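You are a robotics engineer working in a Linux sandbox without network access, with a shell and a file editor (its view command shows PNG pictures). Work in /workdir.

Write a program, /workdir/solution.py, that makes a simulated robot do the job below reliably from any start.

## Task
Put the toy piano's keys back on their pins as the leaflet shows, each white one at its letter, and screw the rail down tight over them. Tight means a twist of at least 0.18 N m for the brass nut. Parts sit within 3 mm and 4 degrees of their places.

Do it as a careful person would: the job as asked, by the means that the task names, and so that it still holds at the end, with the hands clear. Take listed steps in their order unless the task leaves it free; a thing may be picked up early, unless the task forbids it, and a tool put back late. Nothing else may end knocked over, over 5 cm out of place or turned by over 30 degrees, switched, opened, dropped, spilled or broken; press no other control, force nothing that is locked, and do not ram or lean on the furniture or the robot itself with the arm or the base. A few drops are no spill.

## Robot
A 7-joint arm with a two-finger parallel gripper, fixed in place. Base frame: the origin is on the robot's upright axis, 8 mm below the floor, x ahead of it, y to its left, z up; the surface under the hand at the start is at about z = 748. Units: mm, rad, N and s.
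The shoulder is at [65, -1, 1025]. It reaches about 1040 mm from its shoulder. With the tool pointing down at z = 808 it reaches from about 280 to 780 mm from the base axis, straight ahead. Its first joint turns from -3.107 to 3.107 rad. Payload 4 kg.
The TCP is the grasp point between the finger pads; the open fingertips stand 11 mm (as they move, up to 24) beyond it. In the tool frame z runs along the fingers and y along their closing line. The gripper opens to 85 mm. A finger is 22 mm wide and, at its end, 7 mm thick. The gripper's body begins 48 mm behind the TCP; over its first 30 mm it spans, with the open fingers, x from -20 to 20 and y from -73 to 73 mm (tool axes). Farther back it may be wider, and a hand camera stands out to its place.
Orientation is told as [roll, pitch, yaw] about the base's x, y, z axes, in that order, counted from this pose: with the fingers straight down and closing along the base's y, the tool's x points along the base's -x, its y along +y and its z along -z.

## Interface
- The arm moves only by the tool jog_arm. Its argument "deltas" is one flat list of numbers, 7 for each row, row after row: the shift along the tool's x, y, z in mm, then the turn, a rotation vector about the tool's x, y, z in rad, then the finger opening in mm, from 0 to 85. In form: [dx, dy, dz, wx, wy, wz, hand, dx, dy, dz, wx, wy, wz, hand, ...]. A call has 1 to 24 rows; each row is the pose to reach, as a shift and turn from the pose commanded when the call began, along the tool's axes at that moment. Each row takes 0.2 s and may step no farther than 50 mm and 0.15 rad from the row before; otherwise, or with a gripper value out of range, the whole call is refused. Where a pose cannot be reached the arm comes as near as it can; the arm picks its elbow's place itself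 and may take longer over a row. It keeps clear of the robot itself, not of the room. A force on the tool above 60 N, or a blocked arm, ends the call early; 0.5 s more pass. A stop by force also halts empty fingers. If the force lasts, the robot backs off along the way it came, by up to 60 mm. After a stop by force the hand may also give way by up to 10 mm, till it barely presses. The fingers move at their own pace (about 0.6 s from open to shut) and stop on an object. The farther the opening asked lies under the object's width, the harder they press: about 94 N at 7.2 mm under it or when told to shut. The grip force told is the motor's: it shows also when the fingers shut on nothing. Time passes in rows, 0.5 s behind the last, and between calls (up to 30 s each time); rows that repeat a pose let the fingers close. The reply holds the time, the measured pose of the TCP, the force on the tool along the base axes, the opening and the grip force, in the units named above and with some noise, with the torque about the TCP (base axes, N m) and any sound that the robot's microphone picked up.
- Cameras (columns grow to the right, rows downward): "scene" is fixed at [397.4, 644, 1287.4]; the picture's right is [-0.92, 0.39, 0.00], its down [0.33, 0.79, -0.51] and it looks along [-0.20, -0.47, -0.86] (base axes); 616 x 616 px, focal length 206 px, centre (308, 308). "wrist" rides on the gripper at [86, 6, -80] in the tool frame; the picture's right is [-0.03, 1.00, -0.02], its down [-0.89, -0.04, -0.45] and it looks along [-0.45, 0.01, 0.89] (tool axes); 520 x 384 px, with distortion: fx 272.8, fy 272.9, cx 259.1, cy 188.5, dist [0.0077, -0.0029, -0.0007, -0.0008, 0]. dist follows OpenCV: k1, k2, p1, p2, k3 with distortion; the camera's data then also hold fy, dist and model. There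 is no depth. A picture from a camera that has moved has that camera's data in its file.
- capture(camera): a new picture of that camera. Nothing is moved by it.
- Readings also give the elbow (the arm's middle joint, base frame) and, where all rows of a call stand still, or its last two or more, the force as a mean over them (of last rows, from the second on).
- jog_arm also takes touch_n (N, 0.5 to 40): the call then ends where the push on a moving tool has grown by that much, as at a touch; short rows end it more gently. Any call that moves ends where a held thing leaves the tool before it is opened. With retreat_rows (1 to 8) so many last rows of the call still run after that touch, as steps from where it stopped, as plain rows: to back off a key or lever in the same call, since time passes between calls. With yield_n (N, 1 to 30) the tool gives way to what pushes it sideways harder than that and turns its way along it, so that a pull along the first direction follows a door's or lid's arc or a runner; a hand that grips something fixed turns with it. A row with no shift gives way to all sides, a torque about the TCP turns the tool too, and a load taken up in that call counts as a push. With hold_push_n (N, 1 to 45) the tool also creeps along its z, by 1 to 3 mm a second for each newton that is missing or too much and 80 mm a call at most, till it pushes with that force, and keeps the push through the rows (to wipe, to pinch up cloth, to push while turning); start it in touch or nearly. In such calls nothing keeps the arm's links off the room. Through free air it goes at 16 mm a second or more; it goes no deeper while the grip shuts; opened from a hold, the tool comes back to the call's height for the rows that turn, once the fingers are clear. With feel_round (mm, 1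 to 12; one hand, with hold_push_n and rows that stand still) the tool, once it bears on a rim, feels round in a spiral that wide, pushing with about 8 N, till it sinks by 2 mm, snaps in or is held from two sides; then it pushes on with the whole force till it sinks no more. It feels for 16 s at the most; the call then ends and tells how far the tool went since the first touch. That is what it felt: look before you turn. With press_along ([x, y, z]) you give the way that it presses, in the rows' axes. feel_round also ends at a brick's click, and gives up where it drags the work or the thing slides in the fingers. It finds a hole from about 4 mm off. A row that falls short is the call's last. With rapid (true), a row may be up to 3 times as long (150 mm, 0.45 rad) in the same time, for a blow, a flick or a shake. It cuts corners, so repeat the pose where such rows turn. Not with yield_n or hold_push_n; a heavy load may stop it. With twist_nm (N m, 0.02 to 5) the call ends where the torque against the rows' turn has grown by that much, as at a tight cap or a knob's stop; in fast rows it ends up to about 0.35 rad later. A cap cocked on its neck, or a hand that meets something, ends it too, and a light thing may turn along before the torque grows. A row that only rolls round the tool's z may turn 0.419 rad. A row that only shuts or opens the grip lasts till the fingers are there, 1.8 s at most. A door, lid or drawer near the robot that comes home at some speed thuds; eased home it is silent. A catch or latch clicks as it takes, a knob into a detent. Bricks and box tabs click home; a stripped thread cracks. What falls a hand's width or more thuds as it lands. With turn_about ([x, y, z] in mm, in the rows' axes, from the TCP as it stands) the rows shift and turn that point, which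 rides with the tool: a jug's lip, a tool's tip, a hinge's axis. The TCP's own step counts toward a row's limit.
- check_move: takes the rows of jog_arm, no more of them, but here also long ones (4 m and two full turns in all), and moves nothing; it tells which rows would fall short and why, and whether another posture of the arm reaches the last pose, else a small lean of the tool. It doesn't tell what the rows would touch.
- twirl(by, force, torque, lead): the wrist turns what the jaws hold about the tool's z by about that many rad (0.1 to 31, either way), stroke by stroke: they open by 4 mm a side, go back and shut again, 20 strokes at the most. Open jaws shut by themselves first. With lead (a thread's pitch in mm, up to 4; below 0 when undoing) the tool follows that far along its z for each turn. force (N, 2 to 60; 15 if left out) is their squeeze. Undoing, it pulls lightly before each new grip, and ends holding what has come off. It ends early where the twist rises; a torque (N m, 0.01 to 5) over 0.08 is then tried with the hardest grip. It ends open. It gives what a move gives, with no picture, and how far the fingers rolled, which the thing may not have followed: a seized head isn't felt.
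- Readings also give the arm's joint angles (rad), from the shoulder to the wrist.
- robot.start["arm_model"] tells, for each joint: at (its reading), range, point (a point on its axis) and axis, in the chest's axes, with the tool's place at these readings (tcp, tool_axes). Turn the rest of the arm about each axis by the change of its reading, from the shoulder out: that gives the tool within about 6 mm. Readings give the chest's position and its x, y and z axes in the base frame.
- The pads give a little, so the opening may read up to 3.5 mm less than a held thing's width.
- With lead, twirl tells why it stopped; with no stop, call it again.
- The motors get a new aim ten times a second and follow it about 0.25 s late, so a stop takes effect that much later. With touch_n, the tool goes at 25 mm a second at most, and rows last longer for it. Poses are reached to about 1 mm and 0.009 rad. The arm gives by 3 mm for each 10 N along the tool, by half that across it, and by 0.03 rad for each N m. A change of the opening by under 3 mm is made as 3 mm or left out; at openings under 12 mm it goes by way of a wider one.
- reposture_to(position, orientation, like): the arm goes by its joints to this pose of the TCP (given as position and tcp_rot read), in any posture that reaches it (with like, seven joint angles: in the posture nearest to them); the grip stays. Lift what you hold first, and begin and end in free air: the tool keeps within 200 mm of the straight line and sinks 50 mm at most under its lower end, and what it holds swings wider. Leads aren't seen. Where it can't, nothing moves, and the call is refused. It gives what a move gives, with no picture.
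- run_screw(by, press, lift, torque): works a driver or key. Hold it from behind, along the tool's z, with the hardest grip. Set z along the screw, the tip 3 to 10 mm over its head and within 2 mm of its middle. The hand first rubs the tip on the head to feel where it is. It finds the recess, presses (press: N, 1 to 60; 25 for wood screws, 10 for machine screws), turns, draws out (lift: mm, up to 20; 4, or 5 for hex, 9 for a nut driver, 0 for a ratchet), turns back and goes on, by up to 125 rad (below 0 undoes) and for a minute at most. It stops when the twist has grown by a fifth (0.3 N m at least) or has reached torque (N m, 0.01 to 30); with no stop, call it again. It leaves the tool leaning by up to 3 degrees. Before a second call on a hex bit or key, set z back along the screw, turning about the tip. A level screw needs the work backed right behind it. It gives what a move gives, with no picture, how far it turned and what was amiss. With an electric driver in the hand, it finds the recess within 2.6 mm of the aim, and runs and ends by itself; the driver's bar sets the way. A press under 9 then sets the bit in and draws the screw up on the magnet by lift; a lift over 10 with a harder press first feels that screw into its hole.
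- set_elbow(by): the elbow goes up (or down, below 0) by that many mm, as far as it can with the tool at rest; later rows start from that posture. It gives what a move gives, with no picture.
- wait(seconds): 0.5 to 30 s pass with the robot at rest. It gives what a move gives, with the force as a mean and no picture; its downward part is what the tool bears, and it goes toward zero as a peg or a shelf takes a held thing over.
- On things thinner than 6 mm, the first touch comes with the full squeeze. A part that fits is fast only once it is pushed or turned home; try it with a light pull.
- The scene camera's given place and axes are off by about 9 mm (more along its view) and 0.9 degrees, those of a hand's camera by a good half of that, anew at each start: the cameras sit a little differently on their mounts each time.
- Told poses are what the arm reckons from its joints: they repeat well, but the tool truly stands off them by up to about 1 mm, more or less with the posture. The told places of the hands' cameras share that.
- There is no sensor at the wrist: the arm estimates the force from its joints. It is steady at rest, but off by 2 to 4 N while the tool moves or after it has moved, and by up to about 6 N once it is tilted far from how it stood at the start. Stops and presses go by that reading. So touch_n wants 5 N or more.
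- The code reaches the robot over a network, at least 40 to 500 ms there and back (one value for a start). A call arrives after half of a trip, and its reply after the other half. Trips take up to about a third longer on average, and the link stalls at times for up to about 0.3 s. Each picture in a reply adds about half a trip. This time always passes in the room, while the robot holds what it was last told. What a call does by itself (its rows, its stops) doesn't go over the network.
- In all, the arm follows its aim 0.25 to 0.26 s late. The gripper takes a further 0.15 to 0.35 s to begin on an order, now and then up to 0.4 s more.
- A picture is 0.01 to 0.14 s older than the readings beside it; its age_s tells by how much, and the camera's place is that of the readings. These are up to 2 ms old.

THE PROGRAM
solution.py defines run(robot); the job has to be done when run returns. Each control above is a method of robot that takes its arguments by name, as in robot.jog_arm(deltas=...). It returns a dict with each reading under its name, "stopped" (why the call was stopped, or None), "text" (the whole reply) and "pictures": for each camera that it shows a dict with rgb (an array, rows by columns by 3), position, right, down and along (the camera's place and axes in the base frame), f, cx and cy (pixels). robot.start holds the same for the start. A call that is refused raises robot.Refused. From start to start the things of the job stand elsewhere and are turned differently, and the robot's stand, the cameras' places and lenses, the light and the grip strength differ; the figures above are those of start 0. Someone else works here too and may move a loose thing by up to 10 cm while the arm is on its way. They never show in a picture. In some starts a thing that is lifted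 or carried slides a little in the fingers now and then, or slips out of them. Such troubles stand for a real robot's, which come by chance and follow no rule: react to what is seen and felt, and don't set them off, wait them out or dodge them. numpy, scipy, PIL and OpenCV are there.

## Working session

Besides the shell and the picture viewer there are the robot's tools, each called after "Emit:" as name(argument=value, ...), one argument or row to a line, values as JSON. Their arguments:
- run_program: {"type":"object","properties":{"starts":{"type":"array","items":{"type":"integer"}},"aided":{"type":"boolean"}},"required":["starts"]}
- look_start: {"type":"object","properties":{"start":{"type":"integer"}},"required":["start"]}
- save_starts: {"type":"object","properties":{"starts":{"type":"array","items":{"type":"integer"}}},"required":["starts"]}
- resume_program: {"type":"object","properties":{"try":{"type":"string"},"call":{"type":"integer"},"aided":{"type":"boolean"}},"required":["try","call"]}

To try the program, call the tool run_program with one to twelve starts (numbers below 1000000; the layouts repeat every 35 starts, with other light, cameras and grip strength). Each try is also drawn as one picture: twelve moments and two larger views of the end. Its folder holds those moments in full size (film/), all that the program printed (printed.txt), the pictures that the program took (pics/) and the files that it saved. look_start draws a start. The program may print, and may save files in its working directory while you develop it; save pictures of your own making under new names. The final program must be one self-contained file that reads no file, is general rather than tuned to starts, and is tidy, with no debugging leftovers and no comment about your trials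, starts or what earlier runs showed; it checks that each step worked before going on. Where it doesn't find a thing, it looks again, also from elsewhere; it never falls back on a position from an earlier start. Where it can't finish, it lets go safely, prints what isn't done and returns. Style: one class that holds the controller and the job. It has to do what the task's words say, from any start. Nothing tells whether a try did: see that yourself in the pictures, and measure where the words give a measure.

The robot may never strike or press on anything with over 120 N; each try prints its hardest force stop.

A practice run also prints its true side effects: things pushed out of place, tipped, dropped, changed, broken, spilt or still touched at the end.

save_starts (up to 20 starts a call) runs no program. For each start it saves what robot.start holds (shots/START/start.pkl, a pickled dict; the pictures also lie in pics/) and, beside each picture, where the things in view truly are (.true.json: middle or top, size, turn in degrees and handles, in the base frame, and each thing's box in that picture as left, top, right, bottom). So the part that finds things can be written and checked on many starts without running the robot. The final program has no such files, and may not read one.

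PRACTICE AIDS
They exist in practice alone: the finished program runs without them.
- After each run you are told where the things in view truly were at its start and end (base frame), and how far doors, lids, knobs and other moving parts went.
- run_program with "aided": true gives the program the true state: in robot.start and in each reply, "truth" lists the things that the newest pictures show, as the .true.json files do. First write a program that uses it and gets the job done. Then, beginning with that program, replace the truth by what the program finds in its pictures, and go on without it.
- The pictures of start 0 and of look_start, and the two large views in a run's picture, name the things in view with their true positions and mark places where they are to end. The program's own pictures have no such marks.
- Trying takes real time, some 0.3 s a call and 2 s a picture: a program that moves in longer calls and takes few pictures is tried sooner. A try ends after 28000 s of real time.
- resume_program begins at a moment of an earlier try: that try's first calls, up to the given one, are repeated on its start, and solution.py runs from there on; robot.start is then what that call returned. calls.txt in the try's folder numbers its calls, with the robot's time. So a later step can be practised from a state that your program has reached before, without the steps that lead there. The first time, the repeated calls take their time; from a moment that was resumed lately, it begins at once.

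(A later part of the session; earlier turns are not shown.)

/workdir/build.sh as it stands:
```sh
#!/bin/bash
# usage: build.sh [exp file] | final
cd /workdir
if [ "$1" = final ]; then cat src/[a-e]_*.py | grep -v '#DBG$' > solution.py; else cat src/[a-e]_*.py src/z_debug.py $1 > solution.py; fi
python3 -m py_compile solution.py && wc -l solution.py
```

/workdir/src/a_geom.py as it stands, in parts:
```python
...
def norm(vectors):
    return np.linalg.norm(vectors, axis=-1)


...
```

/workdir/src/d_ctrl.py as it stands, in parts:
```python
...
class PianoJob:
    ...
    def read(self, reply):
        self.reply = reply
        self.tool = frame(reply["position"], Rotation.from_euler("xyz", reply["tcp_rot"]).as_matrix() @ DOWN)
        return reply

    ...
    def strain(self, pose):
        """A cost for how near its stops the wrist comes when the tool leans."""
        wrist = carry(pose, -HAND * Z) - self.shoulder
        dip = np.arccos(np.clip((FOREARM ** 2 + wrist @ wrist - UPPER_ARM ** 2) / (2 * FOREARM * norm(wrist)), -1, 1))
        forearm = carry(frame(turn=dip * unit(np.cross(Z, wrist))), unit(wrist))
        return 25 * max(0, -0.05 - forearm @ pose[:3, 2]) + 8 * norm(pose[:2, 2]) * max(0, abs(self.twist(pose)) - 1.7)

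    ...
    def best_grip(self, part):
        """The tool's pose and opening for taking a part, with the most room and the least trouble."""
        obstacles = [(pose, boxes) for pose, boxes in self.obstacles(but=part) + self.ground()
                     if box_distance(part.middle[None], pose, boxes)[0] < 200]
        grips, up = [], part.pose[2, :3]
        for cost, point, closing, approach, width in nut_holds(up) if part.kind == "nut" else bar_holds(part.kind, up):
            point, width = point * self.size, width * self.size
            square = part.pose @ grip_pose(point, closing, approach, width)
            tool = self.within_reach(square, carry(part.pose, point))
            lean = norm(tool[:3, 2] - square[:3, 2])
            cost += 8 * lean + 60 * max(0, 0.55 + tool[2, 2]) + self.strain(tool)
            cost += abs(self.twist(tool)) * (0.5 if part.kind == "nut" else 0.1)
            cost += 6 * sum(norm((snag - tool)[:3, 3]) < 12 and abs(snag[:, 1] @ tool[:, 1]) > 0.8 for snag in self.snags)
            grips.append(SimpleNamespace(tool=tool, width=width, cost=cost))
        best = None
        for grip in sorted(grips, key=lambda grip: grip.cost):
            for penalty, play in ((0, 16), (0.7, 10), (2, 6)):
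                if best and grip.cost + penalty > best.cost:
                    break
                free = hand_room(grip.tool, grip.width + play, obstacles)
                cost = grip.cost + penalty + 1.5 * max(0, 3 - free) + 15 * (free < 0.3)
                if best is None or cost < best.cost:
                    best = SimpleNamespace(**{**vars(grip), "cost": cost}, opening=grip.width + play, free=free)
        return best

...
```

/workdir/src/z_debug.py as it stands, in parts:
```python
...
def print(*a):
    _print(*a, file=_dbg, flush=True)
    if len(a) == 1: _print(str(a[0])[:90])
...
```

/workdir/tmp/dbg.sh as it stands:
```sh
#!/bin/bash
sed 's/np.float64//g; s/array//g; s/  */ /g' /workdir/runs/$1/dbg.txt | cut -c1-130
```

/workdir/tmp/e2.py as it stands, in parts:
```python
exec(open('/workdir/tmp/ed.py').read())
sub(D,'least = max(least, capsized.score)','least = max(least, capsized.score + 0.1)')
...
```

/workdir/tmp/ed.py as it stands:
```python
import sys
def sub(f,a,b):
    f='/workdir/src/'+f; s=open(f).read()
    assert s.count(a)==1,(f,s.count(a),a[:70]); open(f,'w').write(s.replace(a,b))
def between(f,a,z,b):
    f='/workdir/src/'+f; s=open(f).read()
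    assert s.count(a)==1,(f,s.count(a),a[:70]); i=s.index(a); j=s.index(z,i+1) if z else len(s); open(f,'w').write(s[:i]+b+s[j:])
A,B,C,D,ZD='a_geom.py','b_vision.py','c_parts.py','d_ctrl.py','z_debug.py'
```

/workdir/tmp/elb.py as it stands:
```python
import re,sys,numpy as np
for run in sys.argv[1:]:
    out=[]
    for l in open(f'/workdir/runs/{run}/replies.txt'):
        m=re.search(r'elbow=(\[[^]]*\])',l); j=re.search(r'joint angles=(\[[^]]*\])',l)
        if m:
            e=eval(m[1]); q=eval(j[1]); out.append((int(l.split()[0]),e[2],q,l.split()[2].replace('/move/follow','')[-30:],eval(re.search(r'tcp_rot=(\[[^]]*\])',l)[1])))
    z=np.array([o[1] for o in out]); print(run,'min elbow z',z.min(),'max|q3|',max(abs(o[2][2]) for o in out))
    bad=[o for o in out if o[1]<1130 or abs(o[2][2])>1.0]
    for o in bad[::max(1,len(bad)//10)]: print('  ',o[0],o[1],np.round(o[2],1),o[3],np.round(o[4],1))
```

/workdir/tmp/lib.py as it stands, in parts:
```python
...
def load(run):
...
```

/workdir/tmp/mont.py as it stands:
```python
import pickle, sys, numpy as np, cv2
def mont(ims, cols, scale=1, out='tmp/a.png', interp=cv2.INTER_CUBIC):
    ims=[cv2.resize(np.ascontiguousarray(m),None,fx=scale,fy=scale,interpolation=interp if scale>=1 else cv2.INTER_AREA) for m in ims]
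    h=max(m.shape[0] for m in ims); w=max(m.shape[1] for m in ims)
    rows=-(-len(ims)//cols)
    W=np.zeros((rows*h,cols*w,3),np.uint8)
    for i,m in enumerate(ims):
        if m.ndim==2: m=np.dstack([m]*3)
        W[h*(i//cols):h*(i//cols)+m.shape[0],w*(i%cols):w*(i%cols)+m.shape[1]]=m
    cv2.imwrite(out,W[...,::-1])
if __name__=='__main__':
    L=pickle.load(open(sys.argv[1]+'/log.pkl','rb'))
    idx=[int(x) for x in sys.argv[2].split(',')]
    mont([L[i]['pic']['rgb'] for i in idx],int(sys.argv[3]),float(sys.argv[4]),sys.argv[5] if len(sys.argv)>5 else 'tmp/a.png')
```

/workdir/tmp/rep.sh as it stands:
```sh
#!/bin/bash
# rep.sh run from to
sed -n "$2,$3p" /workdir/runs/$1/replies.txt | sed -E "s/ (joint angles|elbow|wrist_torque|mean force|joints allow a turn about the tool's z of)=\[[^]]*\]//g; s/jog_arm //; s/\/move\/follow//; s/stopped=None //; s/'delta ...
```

```bash
cd /workdir && python3 - <<'E'
exec(open('/workdir/tmp/ed.py').read())
sub(D,'cost += 8 * lean + 60 * max(0, 0.55 + tool[2, 2]) + self.strain(tool)','cost += lean * (8 + 80 * norm(square[:2, 2]) ** 2) + 60 * max(0, 0.55 + tool[2, 2]) + self.strain(tool)')
E
./build.sh src/exp9.py
```

```text
1652 solution.py
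```

Emit:
run_program(
  starts=[12,4,2],
  aided=true,
)

```text
start 12: the program ran to its end; ended at 1291 s after 640 calls; force stops 0; side effects: the hand isn't clear of toy rail; picture: runs/017_start12/film.png
truly, at the start (base frame, mm): white piano key middle [543.0, 268.0, 755.0], turned -43.0 degrees; black piano key middle [159.0, 369.0, 761.0], turned -74.0 degrees; white piano key middle [158.0, 593.0, 755.0], turned -42.0 degrees; black piano key middle [135.0, 400.0, 761.0], turned -55.0 degrees; white piano key middle [271.0, 477.0, 755.0], turned 144.0 degrees; white piano key middle [247.0, 545.0, 755.0], turned 125.0 degrees; black piano key middle [78.0, 453.0, 761.0], turned -87.0 degrees; white piano key middle [606.0, 196.0, 755.0], turned 147.0 degrees; black piano key middle [415.0, 157.0, 761.0], turned 144.0 degrees; white piano key middle [681.0, 92.0, 746.0], turned -27.0 degrees; black piano key middle [468.0, 97.0, 761.0], turned 113.0 degrees; white piano key middle [186.0, 568.0, 755.0], turned 143.0 degrees; white piano key middle [574.0, 237.0, 755.0], turned -46.0 degrees; stop rail middle [261.0, 241.0, 755.0], turned 138.0 degrees; brass nut middle [600.0, 6.0, 745.0], turned 128.0 degrees; brass nut middle [517.0, 84.0, 754.0], turned 117.0 degrees
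truly, at the end (base frame, mm): white piano key middle [309.0, 396.0, 773.0], turned -42.0 degrees; black piano key middle [420.0, 329.0, 778.0], turned -42.0 degrees; white piano key middle [327.0, 382.0, 773.0], turned -42.0 degrees; black piano key middle [400.0, 345.0, 778.0], turned -42.0 degrees; white piano key middle [344.0, 367.0, 773.0], turned -41.0 degrees; white piano key middle [360.0, 352.0, 773.0], turned -41.0 degrees; black piano key middle [330.0, 407.0, 778.0], turned -40.0 degrees; white piano key middle [377.0, 337.0, 773.0], turned -42.0 degrees; black piano key middle [381.0, 362.0, 778.0], turned -42.0 degrees; white piano key middle [394.0, 322.0, 773.0], turned -42.0 degrees; black piano key middle [351.0, 389.0, 778.0], turned -42.0 degrees; white piano key middle [412.0, 306.0, 773.0], turned -41.0 degrees; white piano key middle [428.0, 292.0, 773.0], turned -41.0 degrees; stop rail middle [408.0, 390.0, 791.0], turned 139.0 degrees; brass nut middle [600.0, 6.0, 745.0], turned 128.0 degrees; brass nut middle [517.0, 85.0, 754.0], turned 117.0 degrees
key E: it has shifted under the fingers
SETUP DONE 256
key B: it has to be taken another way
key B: it has to be taken another way
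key G#: it has to be taken another way
key G#: it has to be taken another way
key A#: it has to be taken another way
key A#: it has to be taken another way
key A#: it has to be taken another way
real 1402 cpu 191 pics 152

start 4: the program ran to its end; ended at 1442 s after 678 calls; force stops 0; side effects: none; picture: runs/017_start4/film.png
truly, at the start (base frame, mm): white piano key middle [499.0, 320.0, 749.0], turned 123.0 degrees; black piano key middle [173.0, 473.0, 754.0], turned 153.0 degrees; white piano key middle [558.0, 245.0, 749.0], turned -13.0 degrees; black piano key middle [78.0, 524.0, 754.0], turned 104.0 degrees; white piano key middle [258.0, 577.0, 749.0], turned -53.0 degrees; white piano key middle [470.0, 337.0, 749.0], turned -52.0 degrees; black piano key middle [43.0, 569.0, 754.0], turned 130.0 degrees; white piano key middle [223.0, 607.0, 749.0], turned -46.0 degrees; black piano key middle [386.0, 236.0, 754.0], turned -87.0 degrees; white piano key middle [686.0, 237.0, 746.0], turned -177.0 degrees; black piano key middle [416.0, 169.0, 754.0], turned 74.0 degrees; white piano key middle [121.0, 690.0, 749.0], turned -45.0 degrees; white piano key middle [203.0, 643.0, 749.0], turned -42.0 degrees; stop rail middle [238.0, 317.0, 749.0], turned 126.0 degrees; brass nut middle [394.0, 98.0, 748.0], turned 92.0 degrees; brass nut middle [549.0, 84.0, 739.0], turned 74.0 degrees
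truly, at the end (base frame, mm): white piano key middle [273.0, 480.0, 767.0], turned -45.0 degrees; black piano key middle [342.0, 441.0, 772.0], turned -46.0 degrees; white piano key middle [289.0, 464.0, 767.0], turned -46.0 degrees; black piano key middle [361.0, 422.0, 772.0], turned -45.0 degrees; white piano key middle [305.0, 447.0, 767.0], turned -46.0 degrees; white piano key middle [321.0, 431.0, 767.0], turned -46.0 degrees; black piano key middle [295.0, 490.0, 772.0], turned -46.0 degrees; white piano key middle [337.0, 415.0, 767.0], turned -45.0 degrees; black piano key middle [379.0, 403.0, 772.0], turned -46.0 degrees; white piano key middle [353.0, 398.0, 767.0], turned -46.0 degrees; black piano key middle [315.0, 469.0, 772.0], turned -46.0 degrees; white piano key middle [370.0, 381.0, 767.0], turned -46.0 degrees; white piano key middle [386.0, 365.0, 767.0], turned -46.0 degrees; stop rail middle [372.0, 465.0, 785.0], turned 134.0 degrees; brass nut middle [394.0, 98.0, 748.0], turned 92.0 degrees; brass nut middle [549.0, 84.0, 739.0], turned 74.0 degrees
setup: it has shifted under the fingers
SETUP DONE 209
key G#: it has to be taken another way
key G#: it has to be taken another way
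key A#: the fingers didn't get round it
key A#: the fingers didn't get round it
key A#: the fingers didn't get round it
key A#: the fingers didn't get round it
key A#: the fingers didn't get round it
key A#: the fingers didn't get round it
key A#: the fingers didn't get round it
key A#: the fingers didn't get round it
key A#: the fingers didn't get round it
key A#: it has to be taken another way
key A#: it has to be taken another way
rail: it has to be taken another way
real 1543 cpu 253 pics 168

start 2: the program ran to its end; ended at 2091 s after 854 calls; force stops 0; side effects: the hand isn't clear of toy rail; picture: runs/017_start2/film.png
truly, at the start (base frame, mm): white piano key middle [523.0, 440.0, 762.0], turned 128.0 degrees; black piano key middle [165.0, 558.0, 767.0], turned -35.0 degrees; white piano key middle [566.0, 397.0, 762.0], turned 134.0 degrees; black piano key middle [134.0, 589.0, 767.0], turned 144.0 degrees; white piano key middle [252.0, 709.0, 762.0], turned 142.0 degrees; white piano key middle [153.0, 769.0, 762.0], turned -34.0 degrees; black piano key middle [81.0, 633.0, 767.0], turned -38.0 degrees; white piano key middle [609.0, 361.0, 762.0], turned 148.0 degrees; black piano key middle [438.0, 344.0, 767.0], turned -6.0 degrees; white piano key middle [663.0, 333.0, 762.0], turned 153.0 degrees; black piano key middle [491.0, 292.0, 767.0], turned -19.0 degrees; white piano key middle [283.0, 615.0, 762.0], turned 143.0 degrees; white piano key middle [201.0, 729.0, 762.0], turned 132.0 degrees; stop rail middle [263.0, 417.0, 762.0], turned -56.0 degrees; brass nut middle [583.0, 147.0, 751.0], turned 134.0 degrees; brass nut middle [659.0, 227.0, 751.0], turned -173.0 degrees
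truly, at the end (base frame, mm): white piano key middle [314.0, 563.0, 779.0], turned -41.0 degrees; black piano key middle [425.0, 497.0, 784.0], turned -40.0 degrees; white piano key middle [332.0, 548.0, 779.0], turned -41.0 degrees; black piano key middle [335.0, 574.0, 784.0], turned -41.0 degrees; white piano key middle [348.0, 534.0, 779.0], turned -41.0 degrees; white piano key middle [366.0, 520.0, 779.0], turned -41.0 degrees; black piano key middle [386.0, 531.0, 784.0], turned -42.0 degrees; white piano key middle [383.0, 505.0, 779.0], turned -41.0 degrees; black piano key middle [405.0, 514.0, 784.0], turned -41.0 degrees; white piano key middle [400.0, 490.0, 779.0], turned -41.0 degrees; black piano key middle [356.0, 556.0, 784.0], turned -40.0 degrees; white piano key middle [417.0, 476.0, 779.0], turned -40.0 degrees; white piano key middle [434.0, 461.0, 779.0], turned -41.0 degrees; stop rail middle [413.0, 557.0, 797.0], turned 139.0 degrees; brass nut middle [583.0, 147.0, 751.0], turned 134.0 degrees; brass nut middle [659.0, 227.0, 751.0], turned -173.0 degrees
key F: the fingers didn't get round it
setup: the fingers didn't get round it
SETUP DONE 206
key D#: it has shifted under the fingers
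key F#: it has shifted under the fingers
key F#: it has shifted under the fingers
key F#: it has to be taken another way
key F#: it has to be taken another way
key G#: it has shifted under the fingers
key G#: it has shifted under the fingers
key G#: it has to be taken another way
key G#: it has to be taken another way
key A#: it has to be taken another way
key A#: it has to be taken another way
rail: it has to be taken another way
rail: it has to be taken another way
real 2389 cpu 468 pics 236
```

```bash
cd /workdir && tmp/dbg.sh 017_start4 | grep -v -e '^ case' -e '^ down' -e '^ seated' -e '^ felt' -e '^spots' -e '^ held' -e 'another way'| awk '/^A pick/{f=1} f' | cut -c1-120; tmp/dbg.sh 017_start4 | grep -B1 shifted;  tmp/dbg.sh 017_start12 | grep -B2 -A1 shifted;  tmp/dbg.sh 017_start2 | grep -B2 -e shifted -e round
```

```text
A pick 0.93 [406.6 67.6 -23.7] [ 0.07 -0.08 0.99] cost 0.3 free 15.1 [ 0. -36. 36.] t 212.0
black pick 0.88 [ 182.5 -114.5 -18.9] flat cost 0.1 free 11.9 [ 0. -29. 36.] t 246.6
lay aside [207.3 12. -10. ] lean [60. 60.] [-0.86 0. 0.51]
black pick 0.86 [-254.3 -156.3 -18.8] flat cost 0.2 free 11.9 [ 0. -29. 36.] t 299.0
lay aside [-235.1 -147.5 -8.8] lean [60. 60.] [0.86 0. 0.51]
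B pick 0.97 [-332.1 36.6 -18.9] flat cost 49.6 free 0.9 [ 10. -34. 33.] t 346.5
setup: it has shifted under the fingers
rail pick 0.93 [ 12.6 -174.8 -18.7] flat cost 0.1 free 9.9 [-0. 20. 33.] t 363.2
lay aside [205.4 -46.7 -6.9] lean [60. 60.] [-0.86 0. 0.51]
SETUP DONE 209
examine B [113. 698. 748.] 0.97 ('B', (0.91), ([113., 698., 749.]), ([ 0., -0., 1.]))
B pick 0.91 [-349.3 35.8 -17.9] [ 0. -0. 1.] cost 0.1 free 12.9 [ -0. -36. 36.] t 424.2
high C pick 0.94 [-248.7 62.4 -18.7] flat cost 0.1 free 12.8 [ 0. -36. 35.] t 452.9
examine black [500. 292. 746.] 0.96 ('black', (0.74), ([499., 292., 746.]), ([-1. , 0.01, 0.02]))
examine black [362. 375. 781.] 0.87 ('black', (0.5), ([366., 418., 783.]), ([-0.6, -0. , 0.8]))
examine black [ 84. 494. 748.] 0.91 ('black', (0.78), ([ 84., 494., 746.]), ([1. , 0.01, 0.01]))
black pick 0.85 [-305.4 -152.7 -18.9] flat cost 0.2 free 11.9 [ 0. -29. 36.] t 584.7
black pick 0.83 [ 231.9 -154.5 -18.9] flat cost 0.2 free 11.9 [ -0. -29. 36.] t 628.1
black pick 0.86 [-140.5 -124.4 -18.9] flat cost 0.5 free 3.1 [ 0. -35. 36.] t 658.3
examine black [ 84. 494. 746.] 0.78 ('black', (0.76), ([ 84., 494., 746.]), ([ 1. , 0.01, -0.01]))
black pick 0.76 [-234.3 -146.9 -12. ] [ 1. 0.01 -0.01] cost 0.1 free 5.0 [ 23. -24. 14.] t 712.2
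lay aside [-255.9 -47.7 41.7] lean [90. 55.] [0. 1. 0.]
examine black [129. 602. 787.] 1.0 ('black', (0.86), ([130., 602., 788.]), ([-0., 1., -0.]))
black pick 0.86 [-255.7 -46.9 42.7] [-0. 1. -0.] cost 0.1 free 27.1 [ 0. -9. 25.] t 769.1
lay aside [-261.6 -51.2 -18.9] lean [ 0. 55.] [0. 0. 1.]
black pick 0.86 [-261. -50.1 -18.9] flat cost 0.3 free 11.9 [ 0. -29. 36.] t 816.3
examine black [499. 292. 746.] 0.74 ('black', (0.72), ([499., 292., 746.]), ([-1. , 0.01, 0.02]))
black pick 0.72 [206.7 13.3 -12.3] [-1. 0.01 0.02] cost 1.3 free 4.2 [-23. -47. 14.] t 870.0
key A#: the fingers didn't get round it
examine black [499. 292. 746.] 0.72 ('black', (0.73), ([499., 292., 746.]), ([-1. , 0.01, 0.02]))
black pick 0.73 [206.4 13.1 -12.3] [-1. 0.01 0.02] cost 1.6 free 4.9 [-23. -31. 14.] t 904.0
key A#: the fingers didn't get round it
examine black [499. 292. 746.] 0.73 ('black', (0.75), ([499., 292., 746.]), ([-1. , 0.01, 0.03]))
black pick 0.75 [206.6 13.3 -12.3] [-1. 0.01 0.03] cost 2.5 free 3.2 [-23. -19. 15.] t 938.4
key A#: the fingers didn't get round it
examine black [499. 292. 746.] 0.75 ('black', (0.76), ([499., 292., 746.]), ([-1. , 0.01, 0. ]))
black pick 0.76 [206.4 13.1 -12.1] [-1. 0.01 0. ] cost 3.1 free 4.6 [-20. 11. 9.] t 973.0
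key A#: the fingers didn't get round it
examine black [499. 292. 746.] 0.76 ('black', (0.78), ([499., 292., 746.]), ([-1. , 0.01, 0.01]))
black pick 0.78 [206.5 13.1 -12. ] [-1. 0.01 0.01] cost 7.1 free 3.1 [-23. -65. 14.] t 1010.0
key A#: the fingers didn't get round it
examine black [499. 292. 746.] 0.78 ('black', (0.79), ([499., 292., 746.]), ([-1. , 0.01, 0.01]))
black pick 0.79 [206.5 13.2 -11.9] [-1. 0.01 0.01] cost 7.2 free 4.9 [-23. -47. 14.] t 1055.0
key A#: the fingers didn't get round it
examine black [499. 292. 746.] 0.79 ('black', (0.79), ([499., 292., 746.]), ([-1. , 0.01, 0.01]))
black pick 0.79 [206.4 13.1 -12.2] [-1. 0.01 0.01] cost 7.5 free 5.1 [-23. -31. 14.] t 1089.0
key A#: the fingers didn't get round it
examine black [499. 292. 746.] 0.79 ('black', (0.77), ([499., 292., 746.]), ([-1. , 0.01, 0.01]))
black pick 0.77 [206.5 13.1 -12.3] [-1. 0.01 0.01] cost 8.3 free 3.8 [-23. -19. 15.] t 1123.4
key A#: the fingers didn't get round it
examine black [499. 292. 746.] 0.77 ('black', (0.74), ([499., 292., 746.]), ([-1. , 0.01, 0.01]))
black pick 0.74 [206.3 13.1 -12.3] [-1. 0.01 0.01] cost 9.1 free 4.4 [-20. 11. 9.] t 1157.6
key A#: the fingers didn't get round it
examine black [499. 292. 746.] 0.74 ('black', (0.82), ([499., 292., 746.]), ([-1. , 0.01, 0.01]))
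black pick 0.82 [206.5 13.1 -12.3] [-1. 0.01 0.01] cost 9.2 free 4.2 [-20. -5. 9.] t 1194.0
lay aside [189.3 -8.7 15.5] lean [90. 37.] [ 0. -1. 0.]
examine black [477. 292. 787.] 1.0 ('black', (0.75), ([478., 292., 787.]), ([-0. , -1. , 0.01]))
black pick 0.75 [190.5 -8.3 15.9] [-0. -1. 0.01] cost 0.1 free 54.8 [ 0. -43. 31.] t 1247.6
lay aside [ 197.4 -109. -18.9] lean [ 0. 36.] [0. 0. 1.]
examine black [426. 242. 764.] 0.77 ('black', (0.85), ([425., 240., 770.]), ([-0.01, -0. , 1. ]))
black pick 0.85 [ 197.3 -107.7 -2.6] [-0.01 -0. 1. ] cost 0.4 free 28.1 [ 0. -29. 36.] t 1317.3
examine rail [473. 250. 748.] 0.99 ('rail', (0.86), ([473., 250., 747.]), ([ 1., -0., -0.]))
rail pick 0.86 [216.3 -48.8 -10.5] [-1. 0. -0.] cost 0.0 free 11.2 [-26. 20. 9.] t 1384.4
lay aside [282.1 -50.1 -11.9] lean [32. 58.] [-0.53 -0. 0.85]
rail pick 0.97 [279.5 -50.5 -18.7] flat cost 0.0 free 9.9 [ 0. 20. 33.] t 1421.4
 held [ 0.2 0.7 -0. -0.3 -0.1 -0.3] 0.25
setup: it has shifted under the fingers
E pick 0.96 [-163.6 -33.2 -18.5] flat cost 0.3 free 8.3 [ 0. -36. 35.] t 120.0
 held [ -0.1 -29.6 0.3 -0. -0. -0.5] 0.97
key E: it has shifted under the fingers
E pick 0.95 [-166.4 -3.9 -18.5] flat cost 0.3 free 8.3 [ 0. -36. 35.] t 144.6
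 seated [-0. 0.1 -1.2 -0.6 -0.4 0.1] 0.94
F pick 0.81 [-344.2 49.3 -18.3] flat cost 1.5 free 8.3 [ 2. -39. 35.] t 162.9
key F: the fingers didn't get round it
--
lay aside [297.5 -22.3 -8.9] lean [60. 59.] [0.86 0. 0.51]
B pick 0.9 [-137.5 -50.8 -18.3] flat cost 28.1 free -5.2 [ -0. -22. 26.] t 382.7
setup: the fingers didn't get round it
--
black pick 0.87 [ 150.3 -109.2 -18.5] flat cost 0.1 free 11.6 [ 0. -28. 35.] t 657.7
 held [ 0.5 -1.3 0.3 0.2 -0.4 -0.3] 0.53
key D#: it has shifted under the fingers
--
black pick 0.77 [ 151.1 -109.3 -18.5] flat cost 0.1 free 11.6 [ -0. -28. 35.] t 760.8
 held [ 0.3 -0.4 0.3 0.1 -0.1 -0.1] 0.51
key F#: it has shifted under the fingers
--
black pick 0.74 [ 150.5 -109.1 -18.5] flat cost 0.6 free 11.6 [ 0. -42. 35.] t 907.7
 held [ 0. -0.7 0.4 0.2 -0. 0.3] 0.47
key F#: it has shifted under the fingers
--
black pick 0.82 [ 150.6 -109.5 -18.5] flat cost 0.1 free 11.6 [ 0. -28. 35.] t 1264.7
 held [ 0.3 -0.9 0.5 0.2 -0.2 -0.2] 0.54
key G#: it has shifted under the fingers
--
black pick 0.79 [ 149.9 -109.6 -18.5] flat cost 0.6 free 11.6 [ 0. -42. 35.] t 1408.2
 held [ 0.3 -1. 0.4 0.2 -0.3 -0. ] 0.53
key G#: it has shifted under the fingers
```

```bash
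cd /workdir && n=$(grep -n "clock=870.0" runs/017_start4/replies.txt | cut -d: -f1); tmp/rep.sh 017_start4 $((n+2)) $((n+7)) 330 | sed 's/install\///; s/experiment\///; s/run\///'; sed -n "$((n+4))p" runs/017_start4/replies.txt | grep -o 'joint angles=[^]]*]';  n=$(grep -n "clock=162.9" runs/017_start2/replies.txt | cut -d: -f1); tmp/rep.sh 017_start2 $((n)) $((n+5)) 330 | sed 's/install\///; s/experiment\///; s/run\///'; sed -n "$((n+3))p" runs/017_start2/replies.txt | grep -o 'joint angles=[^]]*]'
python3 - <<'E'
exec(open('/workdir/tmp/lib.py').read())
V,st=load('017_start2')
idx=[i for i,v in enumerate(V) if 650<v.l['clock']<670 or 160<v.l['clock']<164]
print([(i,V[i].l['tag'][-30:]) for i in idx])
mont([V[i].image.astype(np.uint8) for i in idx[:4]],2,1.4,'/workdir/tmp/v.png')
E
```

```text
435 pick/travel {(7,[14.96,11.1,14.91,0.12,-0.39,0.34,44.52])} -> clock=879.0 [510.1,296.5,843.6] [0.028,-0.604,-2.934] force=[1.5,-0.5,-0.9] opening=44.4 gf=0.0
436 pick/travel {(2,[5.31,-0.21,8.13,-0.0,0.0,-0.0,44.52])} -> clock=880.1 [509.3,296.2,834.3] [0.034,-0.599,-2.936] force=[2.2,-1.2,-0.1] opening=44.4 gf=0.1
437 pick {(4,[0.16,-0.07,49.92,0.0,-0.0,-0.0,44.52])} -> clock=881.7 [482.6,289.0,793.4] [0.034,-0.599,-2.934] force=[2.3,-1.3,-1.0] opening=44.4 gf=0.1
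438 pick/feel {(7,[0.02,-0.07,30.24,0.0,-0.0,-0.0,44.52]),'touch_n': 10.0} -> stopped=stopped in row 7: the force on the tool changed by as much as was asked clock=883.9 [473.0,287.3,779.4] [0.032,-0.597,-2.936] force=[2.2,-0.4,-0.9] opening=44.4 gf=0.1 stopped in row 7=the force on the tool changed by as much as was ask
439 pick/feel {(3,[0.17,0.79,13.44,-0.0,-0.0,-0.0,44.52]),'touch_n': 10.0} -> stopped=stopped in row 3: the force on the tool changed by as much as was asked clock=885.2 [473.3,286.7,779.5] [0.028,-0.601,-2.923] force=[1.4,-0.6,-1.3] opening=44.4 gf=0.5 stopped in row 3=the force on the tool changed by as much as was ask
440 pick {(2,[0.07,0.32,-66.4,0.0,0.0,0.01,44.52])} -> clock=886.4 [509.7,295.7,833.4] [0.026,-0.602,-2.932] force=[1.4,-3.2,-0.7] opening=44.4 gf=0.0
joint angles=[0.496, 1.203, -0.052, 0.791, -0.101, 1.731, -0.298]
86 close_in/look_from/travel {(2,[0.7,0.39,-0.39,0.0,0.0,-0.0,37.77])} -> clock=162.9 [144.8,754.6,866.9] [-0.087,0.16,-2.17] force=[-1.3,-0.7,0.3] opening=38.0 gf=0.1
87 PIC 29 pick/close_in/look_from
88 pick {(4,[-0.75,1.32,50.02,-0.0,-0.0,-0.0,27.77])} -> clock=165.4 [145.7,761.9,817.3] [-0.087,0.159,-2.17] force=[1.3,-2.1,-0.1] opening=27.9 gf=0.1
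89 pick/feel {(7,[0.19,0.29,30.1,-0.0,-0.0,-0.0,27.77]),'touch_n': 10.0} -> stopped=stopped in row 7: the force on the tool changed by as much as was asked clock=167.8 [146.2,765.7,797.3] [-0.086,0.159,-2.171] force=[0.5,-0.9,2.7] opening=27.9 gf=0.0 stopped in row 7=the force on the tool changed by as much as was asked;
90 pick/feel {(2,[0.16,0.53,9.83,-0.0,-0.0,-0.0,27.77]),'touch_n': 10.0} -> stopped=stopped in row 2: the force on the tool changed by as much as was asked clock=169.5 [146.1,766.4,797.4] [-0.085,0.159,-2.161] force=[1.8,0.0,1.4] opening=27.9 gf=0.1 stopped in row 2=the force on the tool changed by as much as was asked; 
91 pick {(2,[-0.4,0.81,-70.19,-0.0,0.0,0.01,27.77])} -> clock=170.8 [145.2,752.9,865.7] [-0.085,0.159,-2.169] force=[-1.1,-0.3,-0.3] opening=27.9 gf=0.1
joint angles=[1.487, 1.283, 0.168, 0.424, -0.173, 1.26, -0.436]
[(29, 'l/pick/close_in/look_from/snap'), (82, 'in/examine/look/look_from/snap'), (83, 'in/examine/look/look_from/snap')]
```

View /workdir/tmp/v.png

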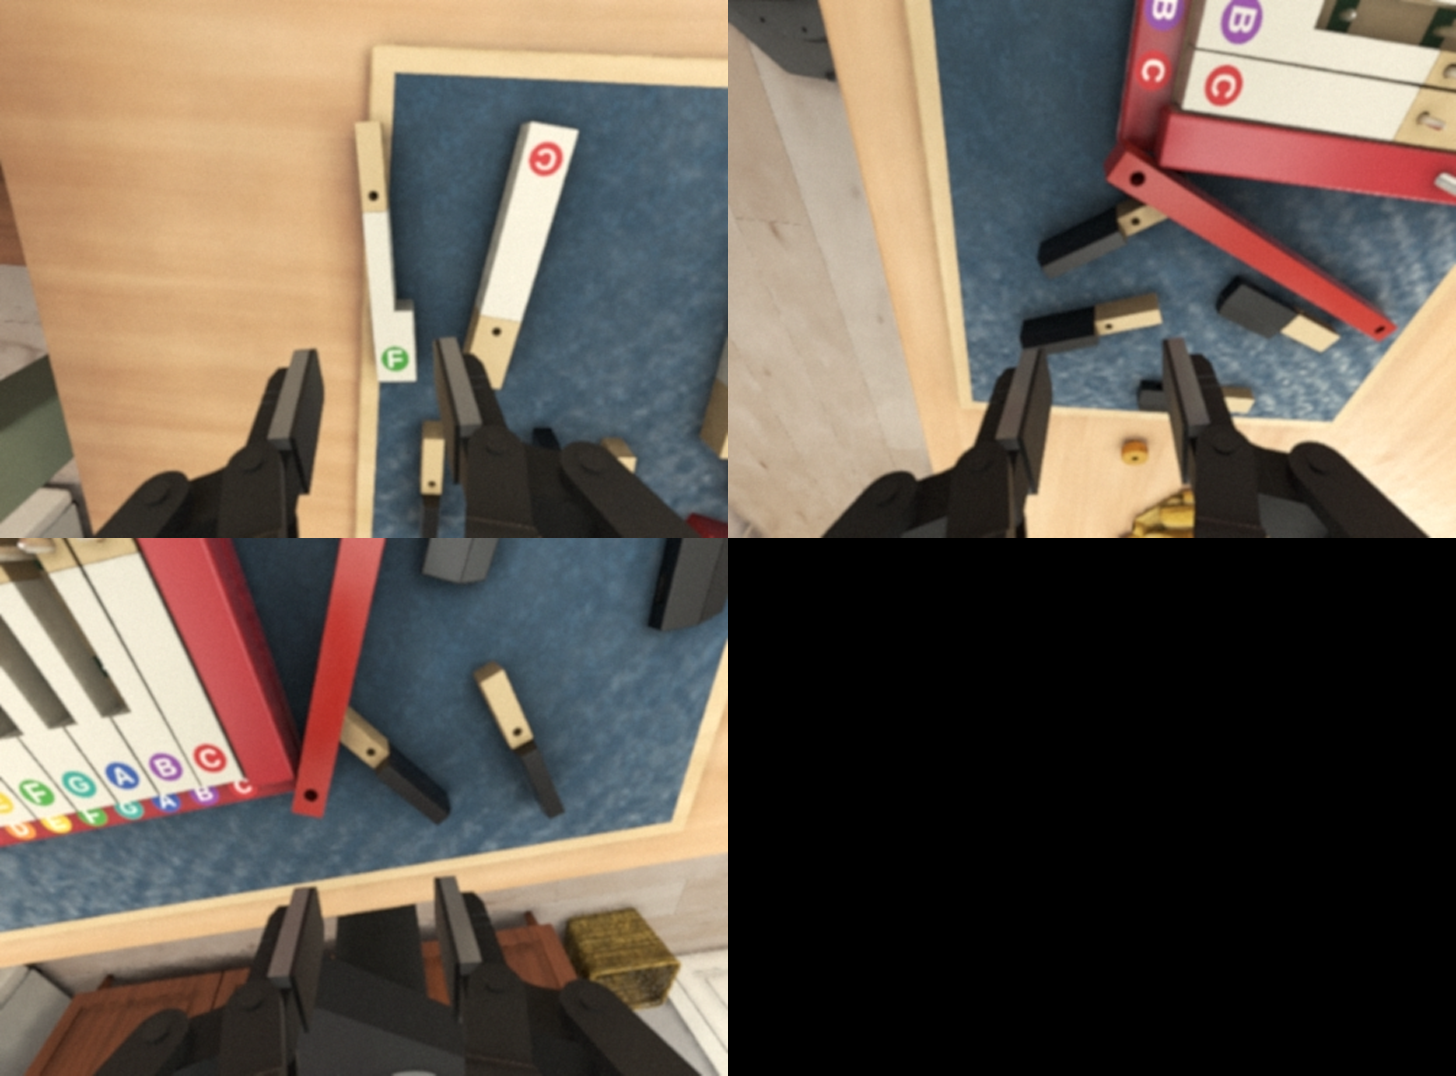

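```bash
cd /workdir && tmp/dbg.sh 017_start2 | grep -v -e '^ case' -e '^ down' -e '^ seated' -e '^ felt' -e '^ held' -e 'another way'| awk '/^F pick/{f=1} f' | grep -v '^examine' | cut -c1-110 | sed -n '1,4p;12,19p;28,60p'; echo; tmp/dbg.sh 017_start12 | grep -v -e '^ case' -e '^ down' -e '^ seated' -e '^ felt' -e '^spots' -e '^ held' -e 'another way'| awk '/SETUP/{f=1} f' | cut -c1-110; python3 tmp/elb.py 017_start2 017_start4 017_start12 | grep min
```

```text
F pick 0.81 [-344.2 49.3 -18.3] flat cost 1.5 free 8.3 [ 2. -39. 35.] t 162.9
key F: the fingers didn't get round it
F pick 0.78 [-327.9 75. -18.3] flat cost 1.8 free 7.7 [ 2. -40. 35.] t 175.0
G pick 0.85 [283.5 -27.5 -18.3] flat cost 0.3 free 11.8 [ -0. -36. 35.] t 210.2
B pick 0.9 [-137.5 -50.8 -18.3] flat cost 28.1 free -5.2 [ -0. -22. 26.] t 382.7
setup: the fingers didn't get round it
rail pick 0.91 [ -20.9 -179.1 -18.3] flat cost 0.1 free 9.6 [ 0. 19. 33.] t 397.1
spots [ 72.9 97.7 147.5 123.7 162.2 121.9 55.7 78.7 48.1 44.8 53.7 38.1]
lay aside [174. -31.4 -6.4] lean [60. 60.] [-0.86 0. 0.51]
SETUP DONE 206
B pick 0.84 [-138.1 -51.2 -18.3] flat cost 2.9 free 1.7 [ 0. -36. 35.] t 455.6
high C pick 0.96 [-276.2 -16.4 -18.2] flat cost 1.6 free 10.6 [ -1. -26. 35.] t 492.5
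black pick 0.8 [297. -19.8 -11.7] [-1. 0.01 0.01] cost 0.1 free 4.4 [-20. -41. 14.] t 1011.6
spots [13.4 8.1 12.9 8. 3.9 1.8 1.2 3.1 5.6 15.3 3.1 13.3]
lay aside [284.6 -51.9 15.2] lean [90. 36.] [ 0. -1. 0.]
black pick 0.74 [285.1 -51.9 15.8] [-0. -1. 0.] cost 0.1 free 53.5 [ -0. -42. 31.] t 1077.5
spots [ 7.5 3.7 2.4 2. 1.8 23.4 57.5 26.2 20. 4.4 4.2 6.7]
lay aside [ 228. -162.1 -18.5] lean [ 0. 36.] [0. 0. 1.]
black pick 0.82 [ 228.3 -162.6 -18.4] flat cost 0.2 free 11.6 [ 0. -28. 35.] t 1194.4
black pick 0.82 [ 150.6 -109.5 -18.5] flat cost 0.1 free 11.6 [ 0. -28. 35.] t 1264.7
key G#: it has shifted under the fingers
black pick 0.79 [ 149.9 -109.6 -18.5] flat cost 0.6 free 11.6 [ 0. -42. 35.] t 1408.2
key G#: it has shifted under the fingers
black pick 0.86 [211.7 19.1 -11.6] [-1. 0.01 0.02] cost 10.0 free 3.0 [-24. -50. 14.] t 1512.9
spots [ 1.2 1.8 4.1 4.7 5.5 10.7 8.7 14.2 69.7 69.5 37.4 17.1]
lay aside [275.7 -68.1 -12. ] lean [39. 51.] [-0.63 -0. 0.78]
black pick 0.82 [ 147.7 -110.3 -18.5] flat cost 3.1 free 11.6 [ 0. -60. 35.] t 1607.6
spots [2.1 2. 2.4 2.8 3.7 4.5 5.3 4.7 3.9 3.1 2.7 2.1]
lay aside [-186.3 -23.4 -18.5] lean [0. 3.] [0. 0. 1.]
black pick 0.78 [-186.8 -22. -18.5] flat cost 0.0 free 11.6 [ 0. -28. 35.] t 1653.6
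black pick 0.78 [278.2 -68.2 -11.6] [-1. 0.01 0.01] cost 1.5 free 4.8 [-20. -35. 14.] t 1711.7
spots [ 9.2 6. 12.5 7.7 3.5 6.8 4.8 1.5 14.4 15.5 2.9 9.5]
lay aside [ 202.5 -143.6 15.2] lean [90. 37.] [ 0. -1. 0.]
black pick 0.69 [ 201.9 -144.5 15.7] [-0. -1. 0.] cost 0.1 free 53.5 [ 0. -42. 31.] t 1775.2
spots [ 7.3 3.7 2.4 2. 1.6 12.2 56.7 11.7 25.9 3.6 3.2 6. ]
lay aside [ 198.3 -177. -18.5] lean [ 0. 36.] [0. 0. 1.]
black pick 0.76 [ 197.8 -177.4 -18.5] flat cost 0.2 free 11.6 [ 0. -28. 35.] t 1830.4
rail pick 0.9 [162.8 58.9 13.6] [ 0.97 -0.21 0.11] cost 0.8 free 11.6 [26. 18. 7.] t 1936.2
spots [ 10.7 46.9 101.4 84.2 117. 69.9 14.4 21.3 38.4 23.9 18.9 1.6]
lay aside [229. -38.7 -9.4] lean [33. 60.] [ 0.55 -0.02 0.84]
rail pick 0.8 [226.1 -36.8 -9.6] [1. 0. 0.] cost 0.0 free 11.6 [26. 19. 9.] t 1997.2
spots [ 10.8 47.9 99.6 84.3 119.4 65.7 13. 16.5 38.4 23.5 18.2 0.7]
lay aside [229. -38.5 -12.2] lean [32. 58.] [ 0.53 -0. 0.85]
rail pick 0.88 [232.3 -40.9 -18.2] flat cost 0.0 free 9.6 [ 0. 19. 33.] t 2045.4

SETUP DONE 256
examine B [204. 442. 767.] 0.95 ('B', (0.97), ([205., 441., 766.]), ([-0.09, 0.13, -0.99]))
B pick 0.97 [-194.8 -36.1 13.8] [-0.09 0.13 -0.99] cost 0.0 free 11.9 [ -0. -31. -12.] t 513.3
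lay aside [-189. -57.4 84.6] lean [90. 55.] [0. 1. 0.]
examine B [221. 449. 814.] 1.0 ('B', (0.93), ([221., 450., 827.]), ([ 0., 1., -0.]))
B pick 0.93 [-189.2 -56.9 97.3] [ 0. 1. -0.] cost 0.1 free 19.3 [ 0. -16. 25.] t 562.9
lay aside [-215.4 -12.1 -18.5] lean [ 0. 55.] [0. 0. 1.]
unwind [0.721, 1.386, -1.855, 1.405, -1.587, -1.909, 3.06] [(1.2407259743337729), 0.6, 0, 1.5, 0, 1.0, (1.7628
examine B [246. 528. 762.] 0.99 ('B', (0.96), ([246., 528., 763.]), ([0. , 0.11, 0.99]))
B pick 0.96 [-218.1 -11.7 -5.8] [0. 0.11 0.99] cost 1.3 free 18.8 [ -0. -36. 35.] t 639.7
high C pick 0.96 [227.2 53.6 -18.4] flat cost 0.0 free 12.4 [ -0. -36. 35.] t 674.1
examine black [211. 474. 752.] 0.98 ('black', (0.81), ([211., 474., 753.]), ([1. , 0.01, 0.01]))
examine black [564. 145. 751.] 0.97 ('black', (0.88), ([563., 145., 753.]), ([-1. , -0. , 0.01]))
black pick 0.94 [-282.5 -133.7 -18.5] flat cost 0.2 free 11.6 [ 0. -28. 35.] t 754.0
black pick 0.89 [ 231.5 -166.9 -18.5] flat cost 0.3 free 4.1 [ 0. -28. 35.] t 793.3
black pick 0.87 [ 158.6 -158.5 -18.5] flat cost 0.3 free 11.6 [ -0. -28. 35.] t 837.6
examine black [211. 474. 753.] 0.81 ('black', (0.81), ([211., 474., 752.]), ([1. , 0.01, 0. ]))
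black pick 0.81 [-208.2 -21.9 -12.3] [1. 0.01 0. ] cost 0.0 free 4.3 [ 23. -23. 14.] t 877.7
lay aside [-258.7 59.2 40.8] lean [90. 55.] [0. 1. 0.]
examine black [222. 587. 793.] 1.0 ('black', (0.91), ([221., 587., 794.]), ([-0., 1., 0.]))
black pick 0.91 [-258.8 58.6 42.1] [-0. 1. 0.] cost 0.1 free 26.8 [ 0. -8. 25.] t 930.7
lay aside [-294.3 26. -18.5] lean [ 0. 55.] [0. 0. 1.]
black pick 0.94 [-294.9 26.9 -18.5] flat cost 0.3 free 11.6 [ 0. -28. 35.] t 972.8
examine black [563. 145. 753.] 0.88 ('black', (0.86), ([563., 145., 753.]), ([-1. , -0. , 0.01]))
black pick 0.86 [271.9 -38.6 -11.9] [-1. -0. 0.01] cost 2.7 free 4.9 [-23. -46. 14.] t 1026.8
lay aside [256.5 -40.5 6. ] lean [33. 57.] [-0.45 0.31 0.84]
examine black [413. 330. 788.] 0.96 ('black', (0.58), ([394., 350., 786.]), ([ 1. , -0.01, -0.06]))
examine black [571. 159. 751.] 0.93 ('black', (0.84), ([571., 159., 753.]), ([-1. , -0. , 0.01]))
black pick 0.84 [255.5 -36.8 -11.8] [-1. -0. 0.01] cost 0.1 free 5.0 [-23. -23. 14.] t 1107.0
lay aside [272.1 59.9 40.8] lean [90. 55.] [0. 1. 0.]
examine black [641. 223. 793.] 1.0 ('black', (0.91), ([640., 223., 793.]), ([-0., 1., -0.]))
black pick 0.91 [271.6 59.8 41.7] [-0. 1. -0.] cost 0.1 free 26.3 [ 0. -8. 25.] t 1163.0
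lay aside [292.9 26.8 -18.5] lean [ 0. 55.] [0. 0. 1.]
black pick 0.87 [291.8 25.8 -18.5] flat cost 0.3 free 11.6 [ -0. -28. 35.] t 1210.6
rail pick 0.94 [-151. -162. -18.5] flat cost 0.1 free 9.4 [-0. 19. 33.] t 1252.9
017_start2 min elbow z 998.9 max|q3| 1.785
017_start4 min elbow z 993.0 max|q3| 1.684
017_start12 min elbow z 1088.0 max|q3| 1.901
```

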